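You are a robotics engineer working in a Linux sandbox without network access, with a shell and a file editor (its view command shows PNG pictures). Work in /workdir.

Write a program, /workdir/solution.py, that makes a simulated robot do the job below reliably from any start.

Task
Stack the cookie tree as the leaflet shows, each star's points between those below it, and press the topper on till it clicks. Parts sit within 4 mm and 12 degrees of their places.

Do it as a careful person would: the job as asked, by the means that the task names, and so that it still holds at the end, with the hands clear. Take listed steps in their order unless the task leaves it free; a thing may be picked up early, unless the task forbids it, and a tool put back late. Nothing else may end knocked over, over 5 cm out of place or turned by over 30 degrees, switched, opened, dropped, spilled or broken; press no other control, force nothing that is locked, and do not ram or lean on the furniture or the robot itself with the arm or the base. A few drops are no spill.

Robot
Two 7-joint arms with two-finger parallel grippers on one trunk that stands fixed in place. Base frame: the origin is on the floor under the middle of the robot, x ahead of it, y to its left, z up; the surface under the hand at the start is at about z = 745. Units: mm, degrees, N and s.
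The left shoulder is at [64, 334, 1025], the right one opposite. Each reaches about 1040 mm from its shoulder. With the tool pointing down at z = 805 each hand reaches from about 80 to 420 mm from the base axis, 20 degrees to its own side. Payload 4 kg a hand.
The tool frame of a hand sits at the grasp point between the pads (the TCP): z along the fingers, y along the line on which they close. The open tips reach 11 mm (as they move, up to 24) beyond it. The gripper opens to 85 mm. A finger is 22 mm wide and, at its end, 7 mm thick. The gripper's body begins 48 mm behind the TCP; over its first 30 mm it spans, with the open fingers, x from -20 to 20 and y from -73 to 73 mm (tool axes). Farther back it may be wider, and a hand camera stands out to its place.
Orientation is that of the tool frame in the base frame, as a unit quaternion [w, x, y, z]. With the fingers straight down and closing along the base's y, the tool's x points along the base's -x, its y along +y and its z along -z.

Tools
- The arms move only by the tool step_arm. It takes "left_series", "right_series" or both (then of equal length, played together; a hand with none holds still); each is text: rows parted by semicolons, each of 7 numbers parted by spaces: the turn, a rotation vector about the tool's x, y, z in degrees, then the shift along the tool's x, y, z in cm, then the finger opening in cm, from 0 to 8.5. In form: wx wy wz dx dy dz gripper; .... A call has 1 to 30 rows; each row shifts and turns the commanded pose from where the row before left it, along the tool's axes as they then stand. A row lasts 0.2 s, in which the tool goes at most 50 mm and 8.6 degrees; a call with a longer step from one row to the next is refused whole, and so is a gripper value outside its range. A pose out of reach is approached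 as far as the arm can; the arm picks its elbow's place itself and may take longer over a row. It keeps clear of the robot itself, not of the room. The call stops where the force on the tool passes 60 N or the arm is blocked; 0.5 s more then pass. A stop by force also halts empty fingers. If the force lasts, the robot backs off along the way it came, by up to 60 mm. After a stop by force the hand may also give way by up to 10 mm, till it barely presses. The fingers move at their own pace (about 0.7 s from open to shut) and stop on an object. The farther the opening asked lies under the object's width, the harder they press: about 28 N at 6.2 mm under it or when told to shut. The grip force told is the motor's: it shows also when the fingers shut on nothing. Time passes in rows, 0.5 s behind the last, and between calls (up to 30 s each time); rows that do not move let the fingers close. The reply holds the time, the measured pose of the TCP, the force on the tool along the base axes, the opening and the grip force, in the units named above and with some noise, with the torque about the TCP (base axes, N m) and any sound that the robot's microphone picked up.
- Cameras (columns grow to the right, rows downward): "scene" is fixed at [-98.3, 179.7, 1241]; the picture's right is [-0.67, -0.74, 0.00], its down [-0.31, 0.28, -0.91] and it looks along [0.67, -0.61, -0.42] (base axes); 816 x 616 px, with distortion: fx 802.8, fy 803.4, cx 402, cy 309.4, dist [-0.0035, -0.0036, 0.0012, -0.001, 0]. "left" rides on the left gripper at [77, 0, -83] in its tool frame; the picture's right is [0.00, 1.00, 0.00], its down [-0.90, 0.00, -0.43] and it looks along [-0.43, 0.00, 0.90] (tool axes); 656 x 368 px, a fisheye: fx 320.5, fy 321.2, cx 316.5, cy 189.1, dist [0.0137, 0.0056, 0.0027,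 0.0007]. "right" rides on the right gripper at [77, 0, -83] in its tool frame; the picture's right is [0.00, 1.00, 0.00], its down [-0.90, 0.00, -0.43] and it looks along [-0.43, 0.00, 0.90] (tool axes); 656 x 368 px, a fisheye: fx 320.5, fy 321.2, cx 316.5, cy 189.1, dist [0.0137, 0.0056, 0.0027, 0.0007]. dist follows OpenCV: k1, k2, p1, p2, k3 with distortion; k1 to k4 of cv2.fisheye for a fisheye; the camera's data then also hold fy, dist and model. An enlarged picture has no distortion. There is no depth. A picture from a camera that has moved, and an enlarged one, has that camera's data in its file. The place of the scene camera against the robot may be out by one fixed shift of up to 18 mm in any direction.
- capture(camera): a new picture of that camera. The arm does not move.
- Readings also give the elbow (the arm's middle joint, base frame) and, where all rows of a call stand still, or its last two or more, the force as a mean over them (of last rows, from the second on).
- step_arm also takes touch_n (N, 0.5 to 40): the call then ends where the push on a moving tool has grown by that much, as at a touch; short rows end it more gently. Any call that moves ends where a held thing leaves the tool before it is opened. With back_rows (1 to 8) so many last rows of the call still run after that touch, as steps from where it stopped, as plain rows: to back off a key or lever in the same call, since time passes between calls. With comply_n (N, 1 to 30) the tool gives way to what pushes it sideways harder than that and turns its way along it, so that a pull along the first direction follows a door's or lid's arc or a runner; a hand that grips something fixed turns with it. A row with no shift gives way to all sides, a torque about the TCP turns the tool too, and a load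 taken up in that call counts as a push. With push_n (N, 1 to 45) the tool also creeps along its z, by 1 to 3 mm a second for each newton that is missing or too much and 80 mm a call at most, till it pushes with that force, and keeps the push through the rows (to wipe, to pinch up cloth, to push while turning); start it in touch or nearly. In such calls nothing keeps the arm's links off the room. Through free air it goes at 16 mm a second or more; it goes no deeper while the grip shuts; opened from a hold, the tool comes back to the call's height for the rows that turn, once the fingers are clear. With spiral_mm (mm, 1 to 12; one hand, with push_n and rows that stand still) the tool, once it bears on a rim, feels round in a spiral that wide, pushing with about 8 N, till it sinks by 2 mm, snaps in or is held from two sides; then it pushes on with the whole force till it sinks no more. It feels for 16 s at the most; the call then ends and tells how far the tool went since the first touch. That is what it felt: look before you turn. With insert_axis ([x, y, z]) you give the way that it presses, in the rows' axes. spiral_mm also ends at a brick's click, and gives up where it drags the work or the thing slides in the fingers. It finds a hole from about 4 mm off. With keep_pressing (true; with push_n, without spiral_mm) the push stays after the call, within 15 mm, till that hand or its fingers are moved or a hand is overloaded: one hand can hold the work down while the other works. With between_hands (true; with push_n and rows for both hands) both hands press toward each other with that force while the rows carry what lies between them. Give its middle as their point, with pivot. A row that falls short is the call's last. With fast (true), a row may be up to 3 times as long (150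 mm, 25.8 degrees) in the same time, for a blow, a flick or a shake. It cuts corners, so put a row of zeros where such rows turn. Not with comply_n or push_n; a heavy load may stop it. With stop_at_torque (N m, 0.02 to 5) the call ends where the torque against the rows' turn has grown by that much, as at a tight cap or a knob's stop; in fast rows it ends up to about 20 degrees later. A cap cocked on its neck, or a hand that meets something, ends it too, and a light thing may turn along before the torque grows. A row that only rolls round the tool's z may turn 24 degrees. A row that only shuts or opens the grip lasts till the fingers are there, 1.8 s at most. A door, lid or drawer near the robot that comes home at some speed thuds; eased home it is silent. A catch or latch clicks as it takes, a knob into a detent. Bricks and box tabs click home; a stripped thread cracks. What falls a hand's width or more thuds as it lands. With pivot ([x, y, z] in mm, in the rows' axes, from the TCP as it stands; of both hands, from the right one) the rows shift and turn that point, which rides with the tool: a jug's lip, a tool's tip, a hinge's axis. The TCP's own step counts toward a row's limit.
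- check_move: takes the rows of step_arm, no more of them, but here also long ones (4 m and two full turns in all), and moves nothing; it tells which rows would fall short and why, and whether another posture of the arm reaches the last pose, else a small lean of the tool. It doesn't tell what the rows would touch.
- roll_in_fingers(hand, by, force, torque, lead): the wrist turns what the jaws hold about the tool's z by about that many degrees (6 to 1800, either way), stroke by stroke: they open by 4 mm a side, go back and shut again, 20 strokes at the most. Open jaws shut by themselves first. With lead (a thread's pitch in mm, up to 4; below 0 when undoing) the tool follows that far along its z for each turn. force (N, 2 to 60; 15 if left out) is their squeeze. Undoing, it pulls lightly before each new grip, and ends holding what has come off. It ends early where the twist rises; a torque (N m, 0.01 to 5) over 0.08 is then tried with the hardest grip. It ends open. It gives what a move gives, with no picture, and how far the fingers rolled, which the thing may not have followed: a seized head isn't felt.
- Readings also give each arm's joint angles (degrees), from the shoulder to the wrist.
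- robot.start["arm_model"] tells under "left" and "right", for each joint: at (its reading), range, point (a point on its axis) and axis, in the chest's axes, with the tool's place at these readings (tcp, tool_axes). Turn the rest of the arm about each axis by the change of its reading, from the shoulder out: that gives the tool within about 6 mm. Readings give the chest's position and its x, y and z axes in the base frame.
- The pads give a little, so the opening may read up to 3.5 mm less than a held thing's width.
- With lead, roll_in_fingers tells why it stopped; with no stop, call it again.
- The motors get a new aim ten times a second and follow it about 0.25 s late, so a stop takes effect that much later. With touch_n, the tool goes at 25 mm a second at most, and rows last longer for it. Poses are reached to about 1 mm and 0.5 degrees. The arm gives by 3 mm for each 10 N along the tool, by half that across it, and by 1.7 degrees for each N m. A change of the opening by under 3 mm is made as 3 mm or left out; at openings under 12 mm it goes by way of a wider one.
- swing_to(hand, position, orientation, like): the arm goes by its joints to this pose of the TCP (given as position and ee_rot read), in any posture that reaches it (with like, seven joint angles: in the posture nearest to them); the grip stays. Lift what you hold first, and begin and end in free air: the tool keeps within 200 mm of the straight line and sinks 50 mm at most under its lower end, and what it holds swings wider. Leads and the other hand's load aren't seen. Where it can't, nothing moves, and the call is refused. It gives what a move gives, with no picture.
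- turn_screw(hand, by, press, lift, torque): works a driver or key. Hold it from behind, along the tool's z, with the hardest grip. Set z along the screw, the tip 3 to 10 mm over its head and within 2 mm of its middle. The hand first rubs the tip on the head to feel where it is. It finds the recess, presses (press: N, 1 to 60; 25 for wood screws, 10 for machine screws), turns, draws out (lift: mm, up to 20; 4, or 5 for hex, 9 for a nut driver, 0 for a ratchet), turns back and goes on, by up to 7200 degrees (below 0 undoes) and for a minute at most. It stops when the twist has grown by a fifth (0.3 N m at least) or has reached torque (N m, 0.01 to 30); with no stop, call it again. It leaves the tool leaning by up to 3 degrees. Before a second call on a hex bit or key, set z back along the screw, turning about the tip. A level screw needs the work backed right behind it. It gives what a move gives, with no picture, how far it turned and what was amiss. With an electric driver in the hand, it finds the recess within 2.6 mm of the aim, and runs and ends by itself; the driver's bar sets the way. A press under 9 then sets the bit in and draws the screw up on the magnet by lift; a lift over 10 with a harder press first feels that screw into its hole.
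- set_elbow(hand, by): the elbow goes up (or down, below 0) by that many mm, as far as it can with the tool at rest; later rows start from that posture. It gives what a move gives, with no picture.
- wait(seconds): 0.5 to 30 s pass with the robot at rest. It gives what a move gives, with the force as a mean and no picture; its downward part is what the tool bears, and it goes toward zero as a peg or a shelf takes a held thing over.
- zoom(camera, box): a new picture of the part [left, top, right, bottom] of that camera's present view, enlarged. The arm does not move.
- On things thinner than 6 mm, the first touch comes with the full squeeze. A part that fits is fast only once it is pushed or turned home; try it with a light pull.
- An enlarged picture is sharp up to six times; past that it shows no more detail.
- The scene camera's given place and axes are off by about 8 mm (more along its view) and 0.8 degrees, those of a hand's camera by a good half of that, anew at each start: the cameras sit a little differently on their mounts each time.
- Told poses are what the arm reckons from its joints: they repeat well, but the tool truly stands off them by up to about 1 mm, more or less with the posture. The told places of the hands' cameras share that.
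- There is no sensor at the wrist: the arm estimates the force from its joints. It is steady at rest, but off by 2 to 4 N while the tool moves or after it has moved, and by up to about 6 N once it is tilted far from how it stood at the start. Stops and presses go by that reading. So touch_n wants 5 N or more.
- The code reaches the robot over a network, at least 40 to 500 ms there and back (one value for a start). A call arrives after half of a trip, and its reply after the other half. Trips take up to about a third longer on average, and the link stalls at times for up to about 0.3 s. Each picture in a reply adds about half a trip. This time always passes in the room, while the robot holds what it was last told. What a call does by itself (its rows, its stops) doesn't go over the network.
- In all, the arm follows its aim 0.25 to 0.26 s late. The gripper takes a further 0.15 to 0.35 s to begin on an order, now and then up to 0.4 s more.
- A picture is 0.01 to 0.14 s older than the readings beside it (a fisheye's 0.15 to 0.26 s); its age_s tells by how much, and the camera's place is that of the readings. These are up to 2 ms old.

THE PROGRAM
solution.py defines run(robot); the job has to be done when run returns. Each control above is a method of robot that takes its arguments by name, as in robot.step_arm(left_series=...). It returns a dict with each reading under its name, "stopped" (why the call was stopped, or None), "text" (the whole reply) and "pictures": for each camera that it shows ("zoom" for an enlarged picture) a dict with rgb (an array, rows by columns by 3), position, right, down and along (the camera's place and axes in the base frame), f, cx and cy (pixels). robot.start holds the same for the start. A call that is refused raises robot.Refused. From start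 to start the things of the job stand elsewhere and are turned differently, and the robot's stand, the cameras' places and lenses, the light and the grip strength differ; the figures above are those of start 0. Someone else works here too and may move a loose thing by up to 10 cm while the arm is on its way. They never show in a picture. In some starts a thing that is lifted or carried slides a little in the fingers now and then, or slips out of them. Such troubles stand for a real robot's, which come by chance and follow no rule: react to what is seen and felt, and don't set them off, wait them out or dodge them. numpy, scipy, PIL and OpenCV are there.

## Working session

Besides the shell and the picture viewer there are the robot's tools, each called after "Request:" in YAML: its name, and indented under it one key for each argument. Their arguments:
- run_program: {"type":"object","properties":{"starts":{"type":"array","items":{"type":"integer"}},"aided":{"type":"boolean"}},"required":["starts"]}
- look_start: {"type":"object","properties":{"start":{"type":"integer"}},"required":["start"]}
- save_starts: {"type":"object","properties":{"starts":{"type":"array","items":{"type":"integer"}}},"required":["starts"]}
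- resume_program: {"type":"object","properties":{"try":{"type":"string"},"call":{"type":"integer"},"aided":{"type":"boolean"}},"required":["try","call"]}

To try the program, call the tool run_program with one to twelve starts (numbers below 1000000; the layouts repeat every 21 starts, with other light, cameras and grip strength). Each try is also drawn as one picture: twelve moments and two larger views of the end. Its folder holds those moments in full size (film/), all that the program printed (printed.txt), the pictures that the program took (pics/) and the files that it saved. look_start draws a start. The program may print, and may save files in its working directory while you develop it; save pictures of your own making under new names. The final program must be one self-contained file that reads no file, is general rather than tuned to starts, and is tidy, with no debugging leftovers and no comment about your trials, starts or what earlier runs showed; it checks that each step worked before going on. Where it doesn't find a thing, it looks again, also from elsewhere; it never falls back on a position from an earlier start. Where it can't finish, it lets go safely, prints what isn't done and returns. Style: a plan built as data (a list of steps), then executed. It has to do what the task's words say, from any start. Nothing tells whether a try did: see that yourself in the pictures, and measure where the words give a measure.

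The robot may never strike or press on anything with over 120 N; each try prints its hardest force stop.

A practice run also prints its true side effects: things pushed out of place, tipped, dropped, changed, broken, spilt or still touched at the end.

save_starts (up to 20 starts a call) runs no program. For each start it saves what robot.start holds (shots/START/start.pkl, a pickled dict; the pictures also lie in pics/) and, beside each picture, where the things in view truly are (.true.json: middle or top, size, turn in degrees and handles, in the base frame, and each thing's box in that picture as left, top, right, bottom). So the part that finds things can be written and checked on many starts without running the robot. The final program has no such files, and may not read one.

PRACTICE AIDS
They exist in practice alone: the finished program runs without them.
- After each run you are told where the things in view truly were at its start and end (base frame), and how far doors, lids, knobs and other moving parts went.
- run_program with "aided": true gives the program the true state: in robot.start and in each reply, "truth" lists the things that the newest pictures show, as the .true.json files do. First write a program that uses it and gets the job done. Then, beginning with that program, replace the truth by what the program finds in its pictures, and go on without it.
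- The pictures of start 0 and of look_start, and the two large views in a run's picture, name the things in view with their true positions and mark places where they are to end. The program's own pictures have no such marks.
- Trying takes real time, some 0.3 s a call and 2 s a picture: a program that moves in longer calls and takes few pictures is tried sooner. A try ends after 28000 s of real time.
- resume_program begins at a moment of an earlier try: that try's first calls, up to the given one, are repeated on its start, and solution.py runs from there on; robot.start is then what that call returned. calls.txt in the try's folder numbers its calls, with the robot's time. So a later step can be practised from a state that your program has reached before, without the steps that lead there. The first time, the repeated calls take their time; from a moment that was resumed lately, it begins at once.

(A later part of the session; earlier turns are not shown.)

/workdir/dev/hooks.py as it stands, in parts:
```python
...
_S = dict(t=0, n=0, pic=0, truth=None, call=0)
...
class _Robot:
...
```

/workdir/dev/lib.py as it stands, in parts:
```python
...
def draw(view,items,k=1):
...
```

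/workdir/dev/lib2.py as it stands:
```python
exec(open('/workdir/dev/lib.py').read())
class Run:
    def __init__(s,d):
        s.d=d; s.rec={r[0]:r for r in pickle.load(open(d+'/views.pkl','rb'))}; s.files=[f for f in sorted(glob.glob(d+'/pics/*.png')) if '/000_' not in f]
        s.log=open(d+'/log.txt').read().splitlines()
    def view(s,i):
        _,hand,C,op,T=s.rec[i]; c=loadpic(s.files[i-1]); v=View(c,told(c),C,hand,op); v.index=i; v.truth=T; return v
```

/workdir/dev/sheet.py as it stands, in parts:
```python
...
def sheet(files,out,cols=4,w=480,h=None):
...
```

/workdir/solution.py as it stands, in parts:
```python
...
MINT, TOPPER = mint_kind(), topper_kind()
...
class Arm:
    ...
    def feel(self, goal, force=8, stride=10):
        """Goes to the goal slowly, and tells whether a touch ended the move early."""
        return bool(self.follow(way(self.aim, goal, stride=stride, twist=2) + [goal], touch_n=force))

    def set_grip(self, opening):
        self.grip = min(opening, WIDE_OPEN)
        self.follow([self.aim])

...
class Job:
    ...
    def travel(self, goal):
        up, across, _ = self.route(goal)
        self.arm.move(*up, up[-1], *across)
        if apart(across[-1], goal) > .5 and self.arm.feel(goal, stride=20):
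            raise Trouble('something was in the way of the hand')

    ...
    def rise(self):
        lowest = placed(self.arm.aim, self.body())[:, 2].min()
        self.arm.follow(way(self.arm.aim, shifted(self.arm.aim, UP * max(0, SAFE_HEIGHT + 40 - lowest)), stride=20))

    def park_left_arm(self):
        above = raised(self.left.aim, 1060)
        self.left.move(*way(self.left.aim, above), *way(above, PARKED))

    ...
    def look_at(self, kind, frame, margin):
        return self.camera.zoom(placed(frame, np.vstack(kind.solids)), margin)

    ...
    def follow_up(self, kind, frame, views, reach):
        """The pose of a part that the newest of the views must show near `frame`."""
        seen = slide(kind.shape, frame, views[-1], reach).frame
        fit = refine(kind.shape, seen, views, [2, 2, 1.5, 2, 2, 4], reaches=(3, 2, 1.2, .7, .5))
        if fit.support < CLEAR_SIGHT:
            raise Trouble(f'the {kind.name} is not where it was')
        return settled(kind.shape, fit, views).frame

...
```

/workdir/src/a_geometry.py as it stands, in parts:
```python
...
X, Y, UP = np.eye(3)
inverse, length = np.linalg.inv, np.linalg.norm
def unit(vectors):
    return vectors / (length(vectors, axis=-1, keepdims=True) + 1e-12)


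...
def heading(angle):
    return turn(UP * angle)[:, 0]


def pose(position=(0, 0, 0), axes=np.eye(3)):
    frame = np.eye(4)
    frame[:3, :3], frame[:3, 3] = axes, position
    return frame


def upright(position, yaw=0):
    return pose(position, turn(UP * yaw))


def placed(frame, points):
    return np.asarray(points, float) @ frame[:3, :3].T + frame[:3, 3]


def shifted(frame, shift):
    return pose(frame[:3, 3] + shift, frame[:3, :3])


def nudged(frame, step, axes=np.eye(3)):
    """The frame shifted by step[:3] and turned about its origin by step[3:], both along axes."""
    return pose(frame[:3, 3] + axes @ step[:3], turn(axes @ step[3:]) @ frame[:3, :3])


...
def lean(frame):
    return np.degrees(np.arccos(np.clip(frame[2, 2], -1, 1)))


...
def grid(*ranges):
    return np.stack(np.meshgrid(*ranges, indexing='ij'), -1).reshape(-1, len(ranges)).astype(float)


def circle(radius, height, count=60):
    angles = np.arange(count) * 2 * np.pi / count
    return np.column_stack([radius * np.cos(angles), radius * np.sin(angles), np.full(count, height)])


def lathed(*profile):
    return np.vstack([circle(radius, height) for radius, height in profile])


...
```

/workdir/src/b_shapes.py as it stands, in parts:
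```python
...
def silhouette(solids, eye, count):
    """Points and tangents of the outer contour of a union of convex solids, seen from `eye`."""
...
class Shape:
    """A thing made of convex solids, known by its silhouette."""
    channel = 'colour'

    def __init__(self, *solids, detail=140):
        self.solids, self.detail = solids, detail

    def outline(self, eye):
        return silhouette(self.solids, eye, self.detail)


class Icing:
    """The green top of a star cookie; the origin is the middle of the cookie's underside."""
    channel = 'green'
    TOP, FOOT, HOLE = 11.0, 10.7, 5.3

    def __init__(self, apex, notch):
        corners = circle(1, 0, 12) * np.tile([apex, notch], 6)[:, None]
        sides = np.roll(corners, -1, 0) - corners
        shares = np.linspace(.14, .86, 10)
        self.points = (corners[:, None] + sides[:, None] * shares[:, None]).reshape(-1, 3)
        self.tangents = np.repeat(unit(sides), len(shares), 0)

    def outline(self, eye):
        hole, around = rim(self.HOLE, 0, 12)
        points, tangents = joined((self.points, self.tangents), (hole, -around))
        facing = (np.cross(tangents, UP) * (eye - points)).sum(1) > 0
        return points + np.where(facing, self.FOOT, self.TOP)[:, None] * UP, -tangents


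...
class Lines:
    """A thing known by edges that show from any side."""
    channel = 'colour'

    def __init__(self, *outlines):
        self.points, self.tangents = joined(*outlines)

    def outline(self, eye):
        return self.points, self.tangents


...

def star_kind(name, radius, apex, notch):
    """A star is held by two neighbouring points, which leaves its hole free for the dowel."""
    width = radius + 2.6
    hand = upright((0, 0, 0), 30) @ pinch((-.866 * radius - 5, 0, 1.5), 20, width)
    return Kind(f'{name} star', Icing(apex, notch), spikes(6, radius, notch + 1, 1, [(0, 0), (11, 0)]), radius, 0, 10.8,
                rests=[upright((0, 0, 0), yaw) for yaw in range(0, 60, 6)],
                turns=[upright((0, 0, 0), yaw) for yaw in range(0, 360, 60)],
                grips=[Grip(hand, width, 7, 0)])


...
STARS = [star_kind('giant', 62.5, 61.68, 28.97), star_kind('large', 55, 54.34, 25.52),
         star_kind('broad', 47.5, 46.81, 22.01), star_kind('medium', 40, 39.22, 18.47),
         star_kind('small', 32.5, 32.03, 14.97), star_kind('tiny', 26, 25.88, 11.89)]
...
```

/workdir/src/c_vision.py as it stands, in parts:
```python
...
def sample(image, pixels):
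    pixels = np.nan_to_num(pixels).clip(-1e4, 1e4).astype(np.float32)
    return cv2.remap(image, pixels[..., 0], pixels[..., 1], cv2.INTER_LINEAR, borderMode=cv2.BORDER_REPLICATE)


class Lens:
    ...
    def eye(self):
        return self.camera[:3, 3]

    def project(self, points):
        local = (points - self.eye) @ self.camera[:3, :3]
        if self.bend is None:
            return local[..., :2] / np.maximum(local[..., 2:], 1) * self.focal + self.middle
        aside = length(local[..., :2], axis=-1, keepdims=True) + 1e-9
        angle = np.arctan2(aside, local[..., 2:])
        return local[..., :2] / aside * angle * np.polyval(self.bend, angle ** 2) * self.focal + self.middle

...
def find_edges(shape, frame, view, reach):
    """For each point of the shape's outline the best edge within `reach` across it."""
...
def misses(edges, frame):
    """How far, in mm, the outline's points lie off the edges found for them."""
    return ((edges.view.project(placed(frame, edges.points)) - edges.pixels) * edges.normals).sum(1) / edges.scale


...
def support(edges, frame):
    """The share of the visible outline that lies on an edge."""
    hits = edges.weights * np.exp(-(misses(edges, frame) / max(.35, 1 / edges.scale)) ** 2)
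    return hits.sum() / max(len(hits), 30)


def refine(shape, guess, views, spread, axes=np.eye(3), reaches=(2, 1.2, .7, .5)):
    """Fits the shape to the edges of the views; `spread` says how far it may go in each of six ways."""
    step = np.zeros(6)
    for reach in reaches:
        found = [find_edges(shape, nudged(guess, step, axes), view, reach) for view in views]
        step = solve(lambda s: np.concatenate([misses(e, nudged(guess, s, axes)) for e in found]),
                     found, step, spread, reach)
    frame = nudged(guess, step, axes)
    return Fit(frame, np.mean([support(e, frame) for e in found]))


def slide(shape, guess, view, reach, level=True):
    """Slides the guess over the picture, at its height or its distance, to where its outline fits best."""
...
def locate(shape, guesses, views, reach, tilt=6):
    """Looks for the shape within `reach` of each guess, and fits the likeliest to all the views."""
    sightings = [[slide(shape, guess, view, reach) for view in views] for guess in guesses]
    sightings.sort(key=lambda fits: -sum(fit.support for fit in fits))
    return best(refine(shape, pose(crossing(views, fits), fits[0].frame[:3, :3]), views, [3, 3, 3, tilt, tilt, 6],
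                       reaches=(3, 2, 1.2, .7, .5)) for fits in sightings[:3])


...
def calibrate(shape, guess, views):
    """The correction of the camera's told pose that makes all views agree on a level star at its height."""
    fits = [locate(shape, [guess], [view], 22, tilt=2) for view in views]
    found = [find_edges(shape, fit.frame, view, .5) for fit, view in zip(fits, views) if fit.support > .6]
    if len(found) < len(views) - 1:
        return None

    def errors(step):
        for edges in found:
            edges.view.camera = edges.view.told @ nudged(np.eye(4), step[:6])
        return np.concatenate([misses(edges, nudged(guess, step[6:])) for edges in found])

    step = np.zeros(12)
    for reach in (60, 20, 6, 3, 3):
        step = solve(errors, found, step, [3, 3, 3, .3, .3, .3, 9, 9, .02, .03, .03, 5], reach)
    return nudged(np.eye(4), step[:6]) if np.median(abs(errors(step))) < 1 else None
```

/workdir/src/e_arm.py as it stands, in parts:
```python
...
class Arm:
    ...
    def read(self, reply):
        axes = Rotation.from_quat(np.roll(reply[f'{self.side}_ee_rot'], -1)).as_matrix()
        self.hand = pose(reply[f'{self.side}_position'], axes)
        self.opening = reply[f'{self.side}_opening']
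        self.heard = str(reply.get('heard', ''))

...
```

View /workdir/pics/a.png

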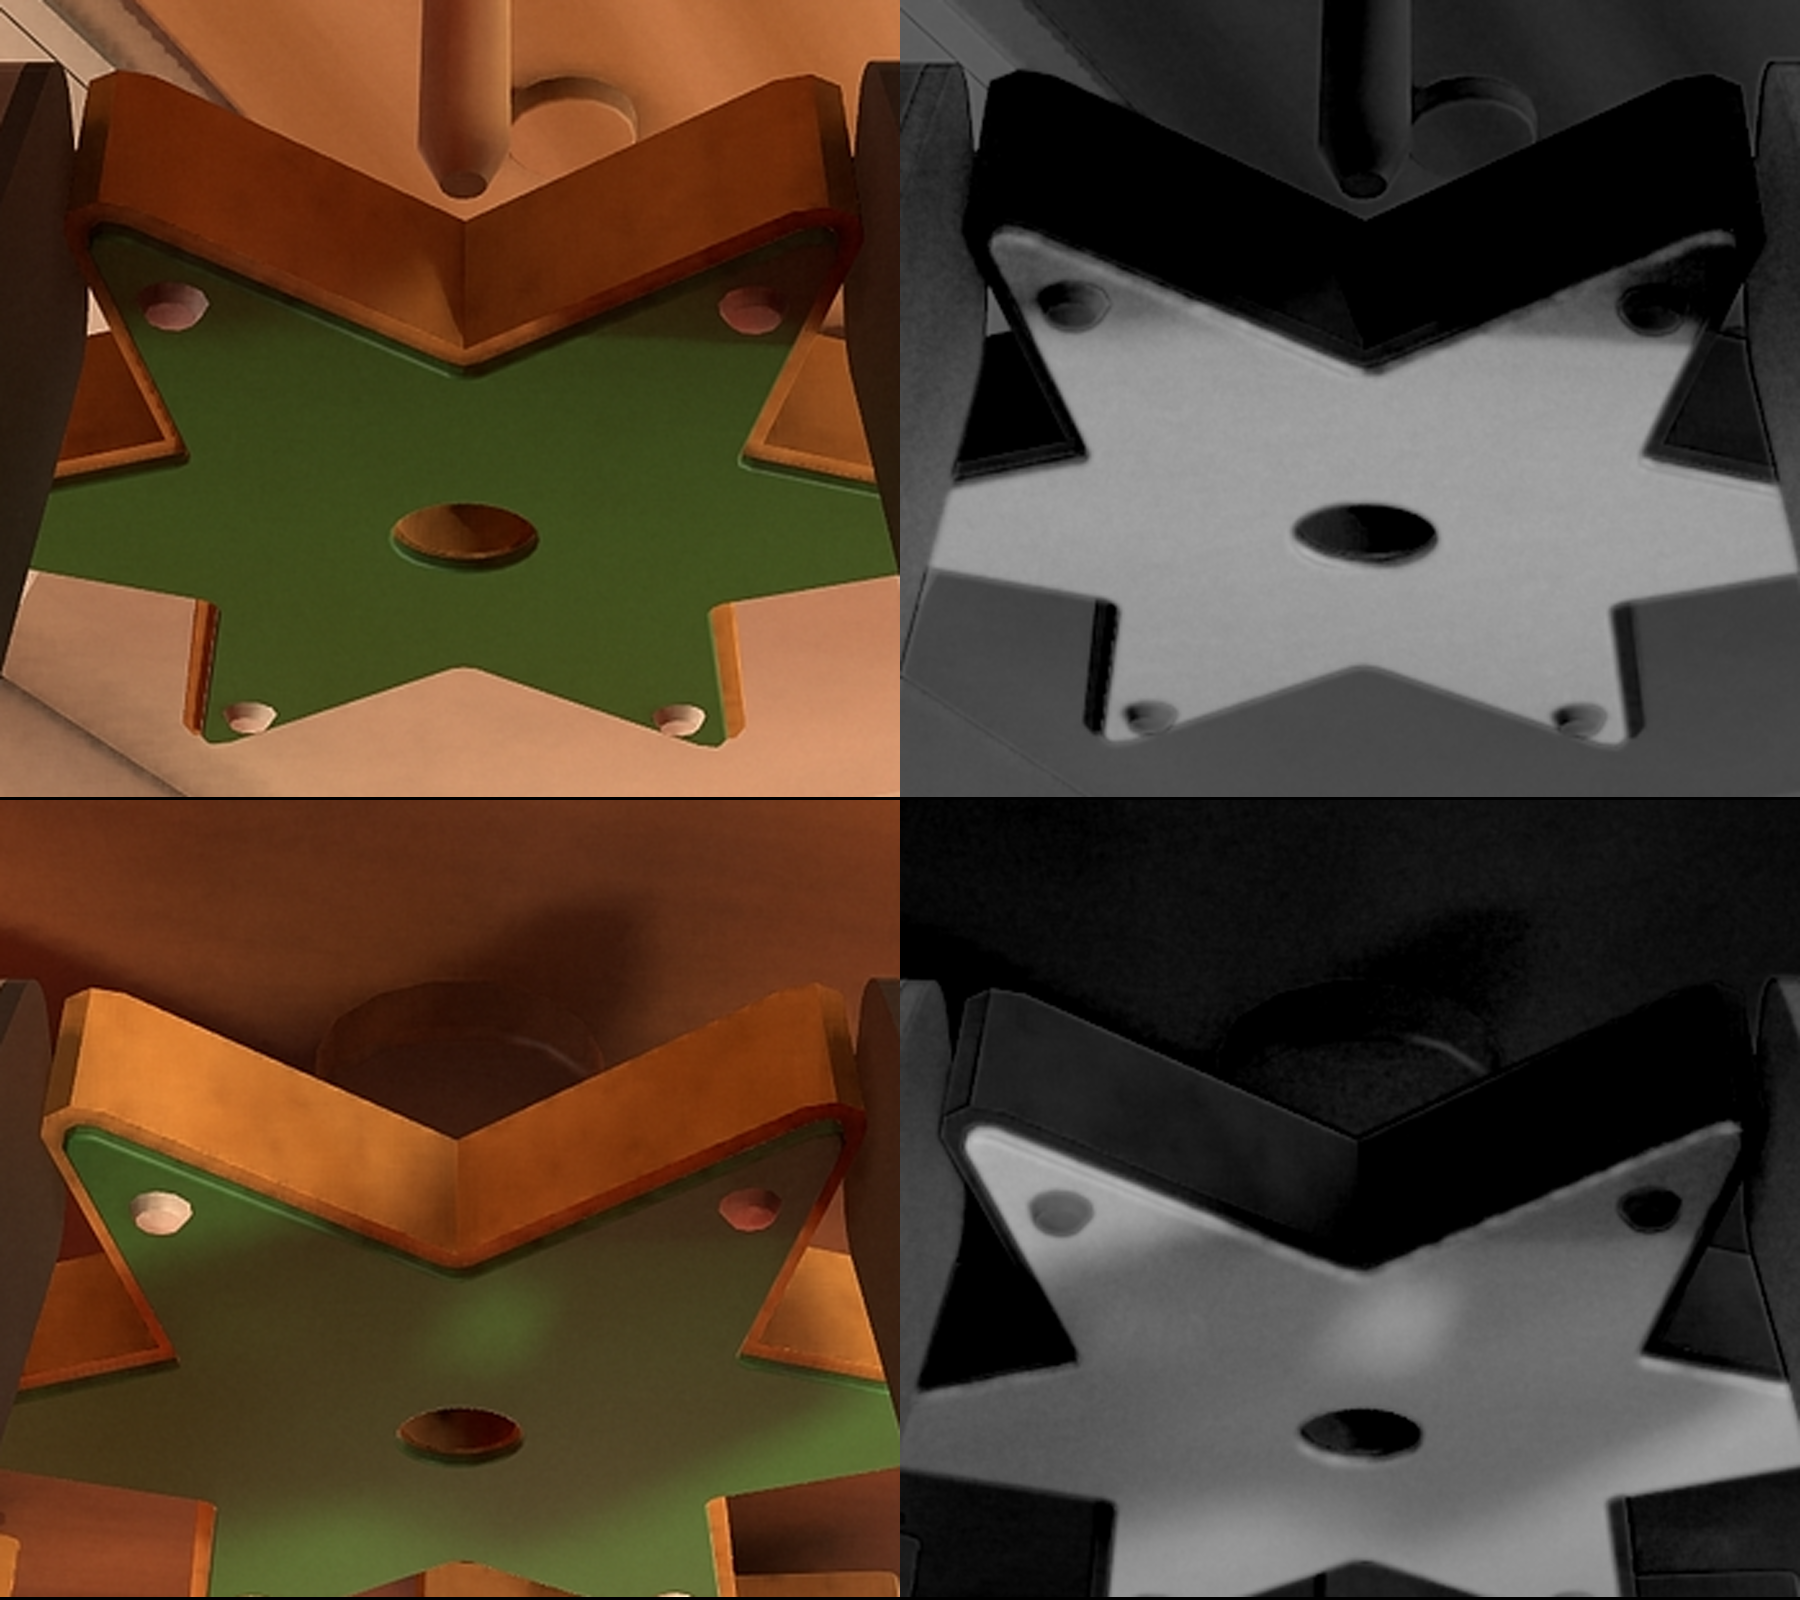

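```bash
cd /workdir && cat > dev/t12.py <<'EOF'
exec(open('/workdir/dev/lib2.py').read())
import re
from scipy.optimize import least_squares
# rectify inspection views to the icing plane to measure the pearls
ims=[]
for d in ('runs/014_start0','runs/014_start9'):
    r=Run(d); last=None
    for l in r.log:
        m=re.search(r'locate Icing \[(\d+), (\d+)\]',l)
        if m: last=int(m[1]),int(m[2])
        m=re.search(r"inspect .*\('(\w+) star', '\[(.*?)\] y(\S+)",l)
        if m and last[0]<40:
            k=[k for k in STARS if m[1] in k.name][0]; F=upright([float(x) for x in m[2].split()],float(m[3])); F[2,3]=760.9; out=[]
            for i in last:
                v=r.view(i); f=refine(k.shape,slide(k.shape,F,v,5).frame,[v],[2,2,.001,.001,.001,2]).frame
                g=np.arange(-70,70.01,.1); P=grid(g,g,[11.6]).reshape(len(g),len(g),3); im=sample(v.colour,v.project(placed(f,P)))
                b=im[...,2]; rad=[]; ar=[]
                for a in range(0,360,60):
                    c=heading(a)*(k.radius*.77); near=(length(P[...,:2]-c[:2],axis=2)<6)&(abs((P@heading(a+90)))<2.8)&(P@heading(a)<k.radius-4)
                    th=(np.percentile(b[near],15)*.6+np.percentile(b[near],90)*.4); w=near&(b>th); rad.append(P[w].mean(0)@heading(a)); ar.append(np.sqrt(w.sum()*.01/np.pi))
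                out.append((np.mean(rad).round(2),np.std(rad).round(2),np.median(ar).round(2)))
            if d.endswith('0'): ims.append(im[...,::-1].astype(np.uint8))
            print(k.name,k.radius,*[tuple(map(float,o)) for o in out])
sheet(ims,'pics/a.png',3,620)
EOF
python3 dev/t12.py
```

```text
giant star 62.5 (47.16, 0.24, 2.02) (47.13, 0.31, 1.93)
large star 55 (41.7, 0.23, 1.99) (41.86, 0.32, 1.91)
broad star 47.5 (36.49, 0.25, 2.01) (36.56, 0.27, 1.94)
medium star 40 (31.08, 0.18, 2.1) (31.12, 0.15, 2.12)
small star 32.5 (25.91, 0.22, 2.02) (25.83, 0.16, 2.12)
tiny star 26 (20.73, 0.1, 1.81) (20.6, 0.14, 1.94)
giant star 62.5 (47.15, 0.27, 2.09) (47.16, 0.38, 1.99)
large star 55 (41.59, 0.24, 2.13) (41.81, 0.28, 2.06)
broad star 47.5 (36.47, 0.25, 2.08) (36.6, 0.33, 1.99)
medium star 40 (31.23, 0.16, 2.17) (31.3, 0.27, 2.29)
small star 32.5 (25.84, 0.26, 2.03) (25.89, 0.32, 1.93)
tiny star 26 (20.61, 0.13, 1.99) (20.7, 0.09, 1.86)
```

View /workdir/pics/a.png

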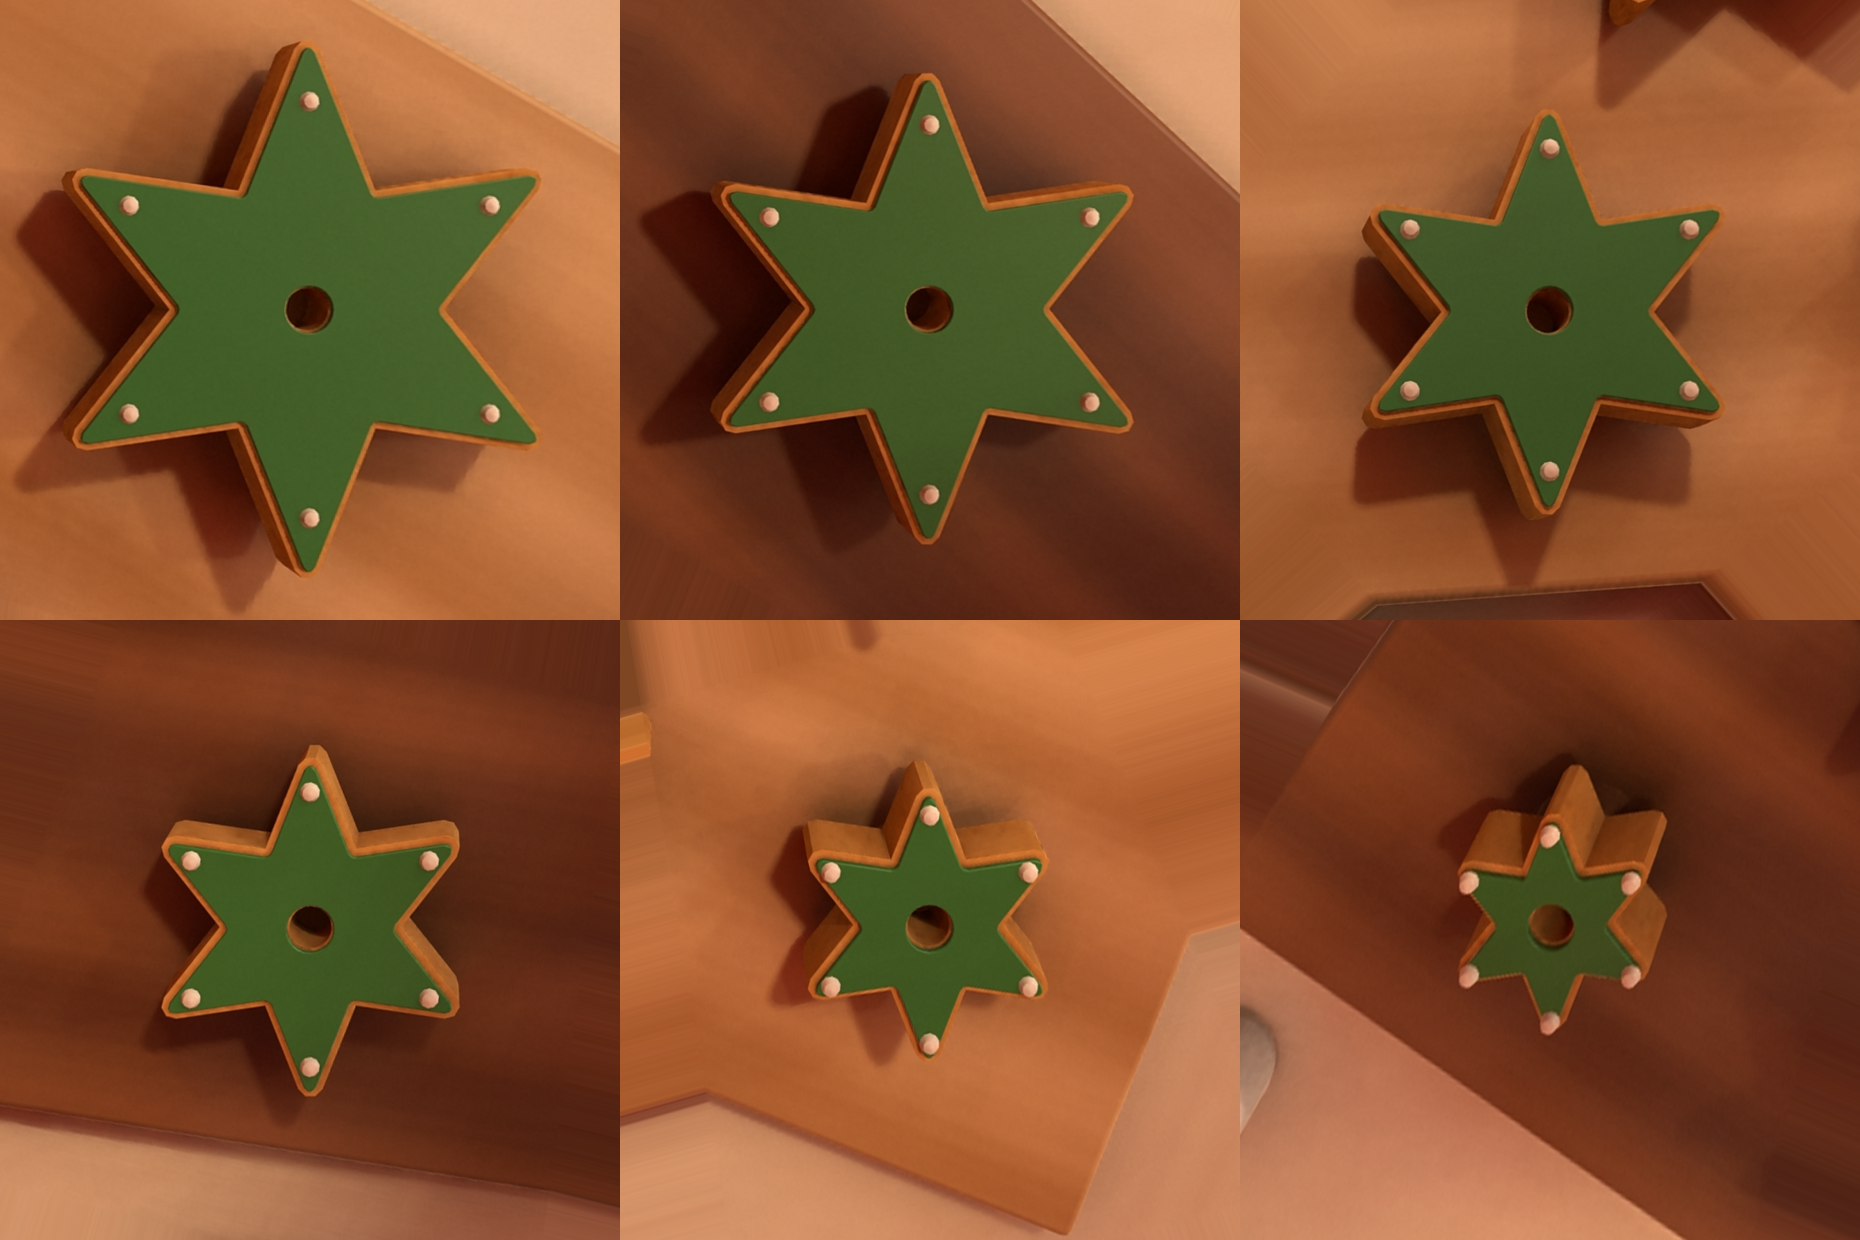

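```bash
cd /workdir && python3 - <<'EOF'
p='src/b_shapes.py'; s=open(p).read()
s=s.replace('''    """A thing made of convex solids, known by its silhouette."""
    channel = 'colour'
''','''    """A thing made of convex solids, known by its silhouette. `marks` are further shapes on it."""
    channel, marks = 'colour', ()
''')
s=s.replace('''    channel = 'green'
    TOP, FOOT, HOLE = 11.0, 10.7, 5.3

    def __init__(self, apex, notch):
''','''    channel = 'green'
    TOP, FOOT, HOLE = 11.0, 10.7, 5.3
    PEARL = lathed((2.1, 11), (1.9, 11.8), (1, 12.6))[::3]

    def __init__(self, apex, notch, pearls):
        self.marks = [Shape(*[self.PEARL + middle for middle in circle(pearls, 0, 6)], detail=200)]
''')
s=s.replace('''    """A thing known by edges that show from any side."""
    channel = 'colour'
''','''    """A thing known by edges that show from any side."""
    channel, marks = 'colour', ()
''')
s=s.replace("def star_kind(name, radius, apex, notch):","def star_kind(name, radius, apex, notch, pearls):").replace("Icing(apex, notch), spikes","Icing(apex, notch, pearls), spikes")
for a,b in (('28.97',47.16),('25.52',41.75),('22.01',36.5),('18.47',31.15),('14.97',25.85),('11.89',20.65)): s=s.replace(a+')',f'{a}, {b})')
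open(p,'w').write(s)
p='src/c_vision.py'; s=open(p).read()
s=s.replace('''        found = [find_edges(shape, nudged(guess, step, axes), view, reach) for view in views]
''','''        layers = [shape, *shape.marks] if reach < 2 else [shape]
        found = [find_edges(layer, nudged(guess, step, axes), view, reach) for layer in layers for view in views]
''')
s=s.replace("np.mean([support(e, frame) for e in found]))","np.mean([support(e, frame) for e in found[:len(views)]]))")
s=s.replace("found = [find_edges(shape, fit.frame, view, .5) for fit, view in zip(fits, views) if fit.support > .6]\n    if len(found) < len(views) - 1:",
"good = [(fit, view) for fit, view in zip(fits, views) if fit.support > .6]\n    found = [find_edges(layer, fit.frame, view, .5) for fit, view in good for layer in (shape, *shape.marks)]\n    if len(good) < len(views) - 1:")
open(p,'w').write(s)
EOF
cat > dev/t13.py <<'EOF'
exec(open('/workdir/dev/lib2.py').read())
import re
from scipy.optimize import least_squares
def sets(dirs):
    for d in dirs:
        r=Run(d); kind=None
        for l in r.log:
            m=re.search(r'=====.*the (\w+) star',l)
            if '=====' in l: kind=m and [k for k in STARS if m[1] in k.name][0]; cur=None
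            if not kind: continue
            m=re.search(r'follow_up \[(\d+), (\d+)\] \S+ \[(.*?)\] y(\S+)',l)
            if m: cur=dict(kind=kind,run=r,F=upright([float(x) for x in m[3].split()],float(m[4])),pair=[r.view(int(m[1])),r.view(int(m[2]))],holds=[]); 
            m=re.search(r'hold (\d+) .*world \[(.*?)\] y(\S+) l(\S+)',l)
            if m and cur and float(m[4])<3 and len(cur['holds'])<2:
                cur['holds'].append((r.view(int(m[1])),upright([float(x) for x in m[2].split()],float(m[3]))))
                if len(cur['holds'])==2: yield cur
if __name__=='__main__':
  ims=[]
  for c in sets(sys.argv[1:]):
    sh=c['kind'].shape; F=refine(sh,c['F'],c['pair'],[2,2,2,2,2,2]); out=f"{c['kind'].name} {F.support:.2f} {F.frame[:3,3]} l{lean(F.frame):.1f}"
    for v,g in [(v,F.frame) for v in c['pair']]:
        f=refine(sh,g,[v],[9,9,9,3,3,3]); out+=f" | {(f.frame-F.frame)[:3,3]@unit(g[:3,3]-v.eye):.1f} l{lean(f.frame):.1f}"
    H=inverse(shifted(c['pair'][1].hand,-UP*6))@F.frame
    for v,g in c['holds']:
        f=refine(sh,g,[v],[9,9,9,3,3,3]); out+=f" | hold {(f.frame-v.hand@H)[:3,3]@v.camera[:3,:3]} l{lean(f.frame):.1f}"
    ims.append(draw(v,[(sh,f.frame),(sh.marks[0],f.frame)],2)[400:1100,300:1000])
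    print(out)
  sheet(ims[:4],'pics/a.png',2,700)
EOF
python3 dev/t13.py runs/014_start0 runs/014_start9
```

```text
giant star 0.75 [ 571.27 -190.19  761.05] l0.1 | 0.4 l0.0 | 0.0 l0.0 | hold [0.74 1.37 4.05] l0.7 | hold [0.73 1.13 4.35] l0.4
large star 0.73 [ 571.41 -680.04  761.03] l0.1 | 0.4 l0.0 | 0.3 l0.1 | hold [0.66 0.15 4.55] l1.0 | hold [ 0.62 -0.12  4.74] l0.8
broad star 0.82 [ 693.21 -245.52  760.94] l0.2 | 0.5 l0.1 | 0.7 l0.1 | hold [0.18 1.41 4.8 ] l0.8 | hold [0.2 1.3 5. ] l0.4
giant star 0.72 [ 477.16 -216.65  761.33] l0.1 | 0.5 l0.2 | 0.6 l0.1 | hold [-0.19  1.76  5.49] l0.6 | hold [-0.18  1.42  5.61] l0.6
```

View /workdir/pics/a.png

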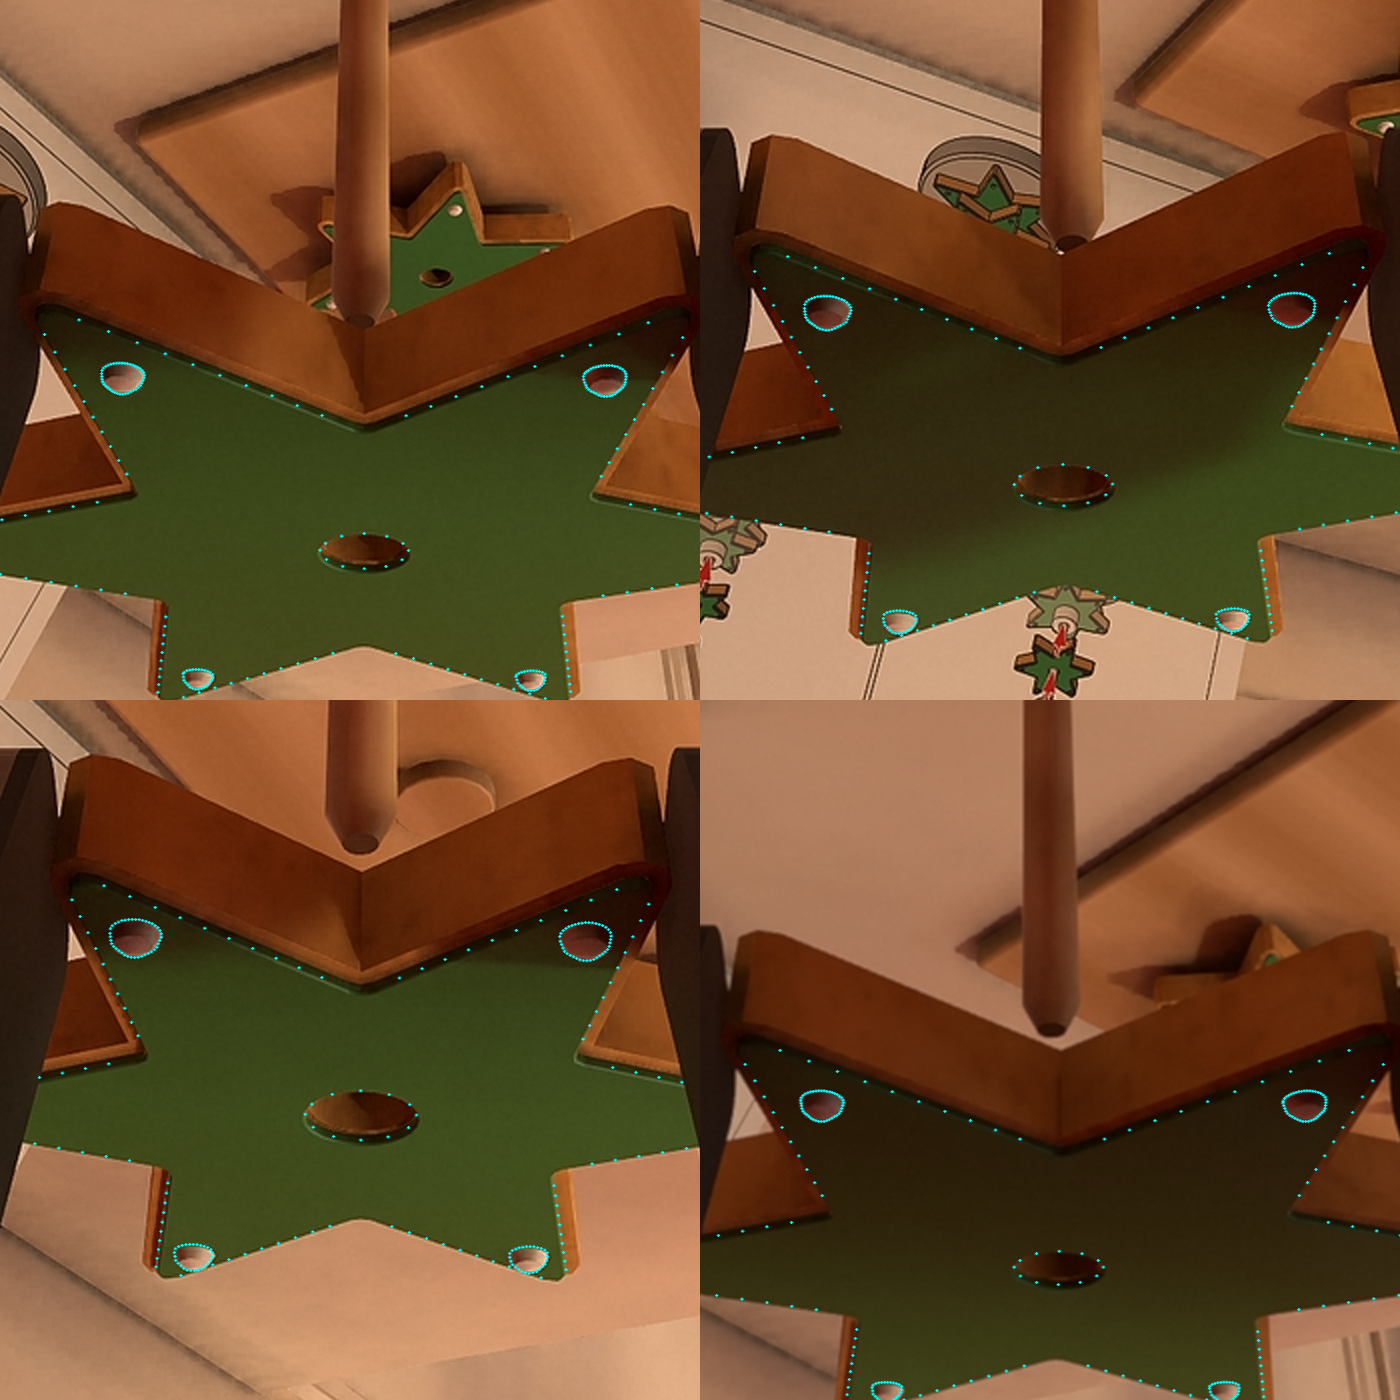

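```bash
cd /workdir && cat > dev/t14.py <<'EOF'
__name__='x'
exec(open('/workdir/dev/t13.py').read())
for c in sets(sys.argv[1:]):
    sh=c['kind'].shape; F=refine(sh,c['F'],c['pair'],[2,2,2,2,2,2]).frame
    H=inverse(shifted(c['pair'][1].hand,-UP*6))@F
    for v,g in [(c['pair'][1],F)]+c['holds']:
        f=refine(sh,g,[v],[9,9,9,3,3,3]).frame; y=f[:3,:3].T@v.hand[:3,1]; s=np.zeros(8)
        E=[find_edges(l,f,v,.7) for l in (sh,sh.marks[0])]
        def fr(x): return nudged(f,x[:6])@pose(axes=np.eye(3)+x[6]/100*np.outer(y,y))
        for it in range(3):
            s=least_squares(lambda x:np.concatenate([misses(e._replace(points=e.points*(1+x[7]/100*(i==0)*np.array([1,1,0]))),fr(x))*e.weights for i,e in enumerate(E)]+[x*.01]),s,loss='soft_l1',f_scale=.05).x
            E=[find_edges(l,fr(s),v,.5) for l in (sh,sh.marks[0])]
        g2=nudged(f,s[:6]); op=c['run'].rec[v.index][3]
        print(c['kind'].name,v.index,'op',op,round((op/(c['kind'].radius+2.6)-1)*100,1),'squash,icing',s[6:],'off',(g2-v.hand@H)[:3,3]@v.camera[:3,:3],'lean',lean(g2).round(1))
EOF
python3 dev/t14.py runs/014_start0 runs/014_start9; grep -B3 'hold \(60\|81\) ' runs/014_start0/log.txt | cut -c1-200
```

```text
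giant star 48 op 80.3 23.3 squash,icing [0.61 0.36] off [ 0.12 -3.82  5.29] lean 0.2
giant star 49 op 63.5 -2.5 squash,icing [-1.51  0.41] off [0.77 0.63 2.23] lean 0.4
giant star 52 op 63.5 -2.5 squash,icing [-1.2   0.11] off [0.75 0.5  2.73] lean 0.7
large star 70 op 72.5 25.9 squash,icing [ 0.56 -0.18] off [ 0.2  -3.85  5.24] lean 0.1
large star 71 op 56.4 -2.1 squash,icing [-2.17  0.34] off [ 0.72 -0.85  1.95] lean 0.6
large star 74 op 56.4 -2.1 squash,icing [-0.83 -0.58] off [ 0.65 -0.66  3.2 ] lean 1.0
broad star 90 op 64.8 29.3 squash,icing [ 1.53 -0.1 ] off [ 0.02 -3.34  6.98] lean 0.3
broad star 91 op 48.7 -2.8 squash,icing [-0.78  0.23] off [0.2  1.07 3.88] lean 0.6
broad star 94 op 48.7 -2.8 squash,icing [-0.04 -0.22] off [0.21 1.23 4.78] lean 0.4
giant star 48 op 80.4 23.5 squash,icing [ 1.12 -0.16] off [ 0.19 -3.38  6.31] lean 0.3
giant star 49 op 63.6 -2.3 squash,icing [-0.82 -0.21] off [-0.2   1.21  4.15] lean 0.5
giant star 52 op 63.6 -2.3 squash,icing [-0.8  -0.23] off [-0.2   0.89  4.32] lean 0.7
[ 259.0 c137]    . step_arm 3 {'touch_n': 6} [474.8, -31.4, 773.0] F [-0.4, 0.2, -0.3] op 40.9 0.1 q [9, 55, -9, 90, -38, 53, -48]  
[ 261.0 c138]    . step_arm 1  [474.7, -31.4, 773.0] F [-0.2, 0.4, -0.2] op 24.8 27.4 q [9, 55, -9, 90, -38, 53, -48]  
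[ 262.5 c139]    . step_arm 4  [475.1, -31.2, 793.3] F [1.1, 1.4, -1.0] op 24.8 27.5 q [10, 52, -8, 90, -38, 55, -49]  
[ 262.5 c140] hold 60 0.90 change [-0.5  1.1  1.2] [-0.1  0.   0.1] vs plan [0.4 0.2 1.8] world [470.4 -22.9 771.1] y-240.8 l0.0 | ring mint [471.0, -23.0, 771.0] y107.0 t0
--
[ 345.4 c195]    . step_arm 3 {'touch_n': 6} [373.0, -669.0, 771.8] F [0.3, 0.8, -2.0] op 40.0 0.1 q [-59, 53, 17, 96, -54, 66, -27]  
[ 347.4 c196]    . step_arm 1  [373.1, -669.0, 771.8] F [0.4, 0.9, -2.0] op 24.8 27.0 q [-59, 53, 17, 96, -54, 66, -27]  
[ 348.8 c197]    . step_arm 4  [372.4, -668.6, 791.9] F [0.8, -0.2, -1.6] op 24.8 27.6 q [-59, 51, 18, 96, -52, 68, -29]  
[ 348.8 c198] hold 81 0.92 change [ 0.  -0.3  0.7] [-0.1  0.3  0.1] vs plan [-0.1  0.2  0.7] world [ 378.6 -662.3  771.1] y42.9 l0.3 | ring mint [378.0, -664.0, 771.0] y99.0 t0
```

```bash
cd /workdir && cat > dev/x1.py <<'EOF'

def run(robot):
    _S.update(f=open('log.txt', 'w'), t0=time.time(), views=[], pend={})
    j = Job(_Robot(robot)); j.park_left_arm(); j.camera.correction = nudged(np.eye(4), np.array([1.6, 2.6, 1, .4, 0, -.1])); j.camera.count = 0
    T = robot.start['truth']
    for kind, p, yaw in ((STARS[0], (571.3, -190.2, 761), 29.9), (STARS[2], (693.3, -245.5, 761), 55.9), (STARS[5], (687, -740, 761), -25), (MINT, (448, -482, 751), 50)):
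        f = upright(p, yaw); g = kind.grips[0]; j.arm.grip = g.width + 15
        j.travel(shifted(f @ g.hand, UP * 80)); v = [j.look_at(kind, f, 14)]; f = j.follow_up(kind, f, v, 10)
        j.arm.feel(f @ g.hand); j.look_at(kind, f, 8)
        for sq in (0, 7):
            j.arm.set_grip(g.width - sq + (2 if sq == 0 else 0)); robot.wait(seconds=1); j.look_at(kind, f, 8)
        j.arm.set_grip(g.width + 15); j.look_at(kind, f, 8); j.rise()
    pickle.dump(_S['views'], open('views.pkl', 'wb'))
EOF
cat src/*.py dev/hooks.py dev/x1.py > solution.py
```

```text
(no output)
```

Request:
run_program:
  starts: [0]
  aided: true

```text
start 0: the program ran to its end; ended at 98 s after 57 calls; force stops 0; side effects: none; picture: runs/015_start0/film.png
truly, at the start (base frame, mm): marble cookie stand middle [621.0, -436.0, 832.0], turned 2.0 degrees; giant star cookie middle [572.0, -190.0, 766.0], turned -90.0 degrees; ring mint middle [514.0, -390.0, 751.0], turned 92.0 degrees; large star cookie middle [572.0, -680.0, 766.0], turned -77.0 degrees; ring mint middle [448.0, -482.0, 751.0], turned 142.0 degrees; broad star cookie middle [694.0, -245.0, 766.0], turned -64.0 degrees; ring mint middle [472.0, -24.0, 751.0], turned 108.0 degrees; medium star cookie middle [694.0, -625.0, 766.0], turned -51.0 degrees; ring mint middle [554.0, -862.0, 751.0], turned -73.0 degrees; small star cookie middle [687.0, -130.0, 766.0], turned -38.0 degrees; ring mint middle [379.0, -664.0, 751.0], turned 99.0 degrees; tiny star cookie middle [687.0, -740.0, 766.0], turned -25.0 degrees; ring mint middle [798.0, -780.0, 751.0], turned -16.0 degrees; gold sugar topper middle [532.0, -790.0, 781.0], turned -90.0 degrees; pale cooling board middle [627.0, -195.0,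 753.0], turned -90.0 degrees
truly, at the end (base frame, mm): marble cookie stand middle [621.0, -436.0, 832.0], turned 2.0 degrees; giant star cookie middle [572.0, -190.0, 766.0], turned -90.0 degrees; ring mint middle [514.0, -390.0, 751.0], turned 92.0 degrees; large star cookie middle [572.0, -680.0, 766.0], turned -77.0 degrees; ring mint middle [448.0, -482.0, 751.0], turned 142.0 degrees; broad star cookie middle [694.0, -245.0, 766.0], turned -64.0 degrees; ring mint middle [472.0, -24.0, 751.0], turned 108.0 degrees; medium star cookie middle [694.0, -625.0, 766.0], turned -51.0 degrees; ring mint middle [554.0, -862.0, 751.0], turned -73.0 degrees; small star cookie middle [687.0, -130.0, 766.0], turned -38.0 degrees; ring mint middle [379.0, -664.0, 751.0], turned 99.0 degrees; tiny star cookie middle [686.0, -741.0, 766.0], turned -26.0 degrees; ring mint middle [798.0, -780.0, 751.0], turned -16.0 degrees; gold sugar topper middle [532.0, -790.0, 781.0], turned -90.0 degrees; dark cooling board middle [627.0, -675.0, 753.0], turned -90.0 degrees; pale cooling board middle [627.0, -195.0, 753.0], turned -90.0 degrees
```

```bash
cd /workdir; cat > dev/t15.py <<'EOF'
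exec(open('/workdir/dev/lib2.py').read())
r=Run('runs/015_start0'); ims=[]
for n,(kind,p,yaw) in enumerate(((STARS[0], (571.3, -190.2, 761), 29.9), (STARS[2], (693.3, -245.5, 761), 55.9), (STARS[5], (687, -740, 761), -25), (MINT, (448, -482, 751), 50))):
    V=[r.view(5*n+i) for i in range(1,6)]; F=locate(kind.shape,[upright(p,yaw)],V[:2],5).frame
    for v in V[1:]:
        f=refine(kind.shape,F,[v],[9,9,9,3,3,3]); print(kind.name,r.rec[v.index][3],f'{f.support:.2f}',(f.frame-F)[:3,3]@v.camera[:3,:3],lean(f.frame).round(1),v.hand[:3,3])
    a=V[2].colour.mean(2); H=np.array([[V[2].focal[0]/V[3].focal[0],0,0],[0,V[2].focal[1]/V[3].focal[1],0]]); H[:,2]=V[2].middle-H[:,:2]@V[3].middle
    b=cv2.warpAffine(V[3].colour.mean(2),H,a.shape[::-1]); ims.append((np.dstack([a,a,b])*1.8).clip(0,255).astype(np.uint8))
sheet(ims,'pics/a.png',2,900)
EOF
python3 dev/t15.py
```

```text
giant star 80.3 0.74 [-0.    0.09  0.18] 0.1 [ 544.55 -237.05  782.6 ]
giant star 67.3 0.75 [-0.06  0.11  0.2 ] 0.1 [ 544.5  -237.    782.63]
giant star 63.2 0.72 [0.04 2.24 4.18] 1.6 [ 544.39 -237.04  782.89]
giant star 80.0 0.76 [0.17 0.55 1.09] 0.1 [ 544.07 -237.27  782.75]
broad star 65.1 0.76 [0.05 0.18 0.39] 0.1 [ 690.14 -288.17  785.25]
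broad star 52.1 0.77 [-0.07  0.24  0.61] 0.1 [ 690.24 -288.19  785.39]
broad star 48.7 0.78 [0.02 1.52 3.96] 0.6 [ 690.23 -288.27  785.68]
broad star 65.7 0.76 [0.07 0.43 0.93] 0.0 [ 690.24 -288.27  785.67]
tiny star 43.7 0.67 [ 0.15 -1.02 -3.41] 0.2 [ 657.93 -742.87  791.03]
tiny star 30.7 0.71 [ 0.3  -0.77 -2.74] 0.1 [ 657.95 -742.75  790.93]
tiny star 27.9 0.65 [-0.17  0.19  0.75] 1.2 [ 658.07 -742.73  791.14]
tiny star 43.7 0.67 [-0.11 -1.   -3.2 ] 0.2 [ 658.08 -742.73  791.14]
mint 40.3 0.95 [-0.18  0.15  1.  ] 0.5 [ 443.41 -487.56  770.66]
mint 27.6 0.97 [-0.08  0.13  0.73] 0.0 [ 443.31 -487.59  770.55]
mint 25.1 0.97 [0.21 0.23 0.95] 0.1 [ 443.3  -487.62  770.65]
mint 40.0 0.95 [0.14 0.16 0.88] 0.5 [ 443.29 -487.73  770.63]
```

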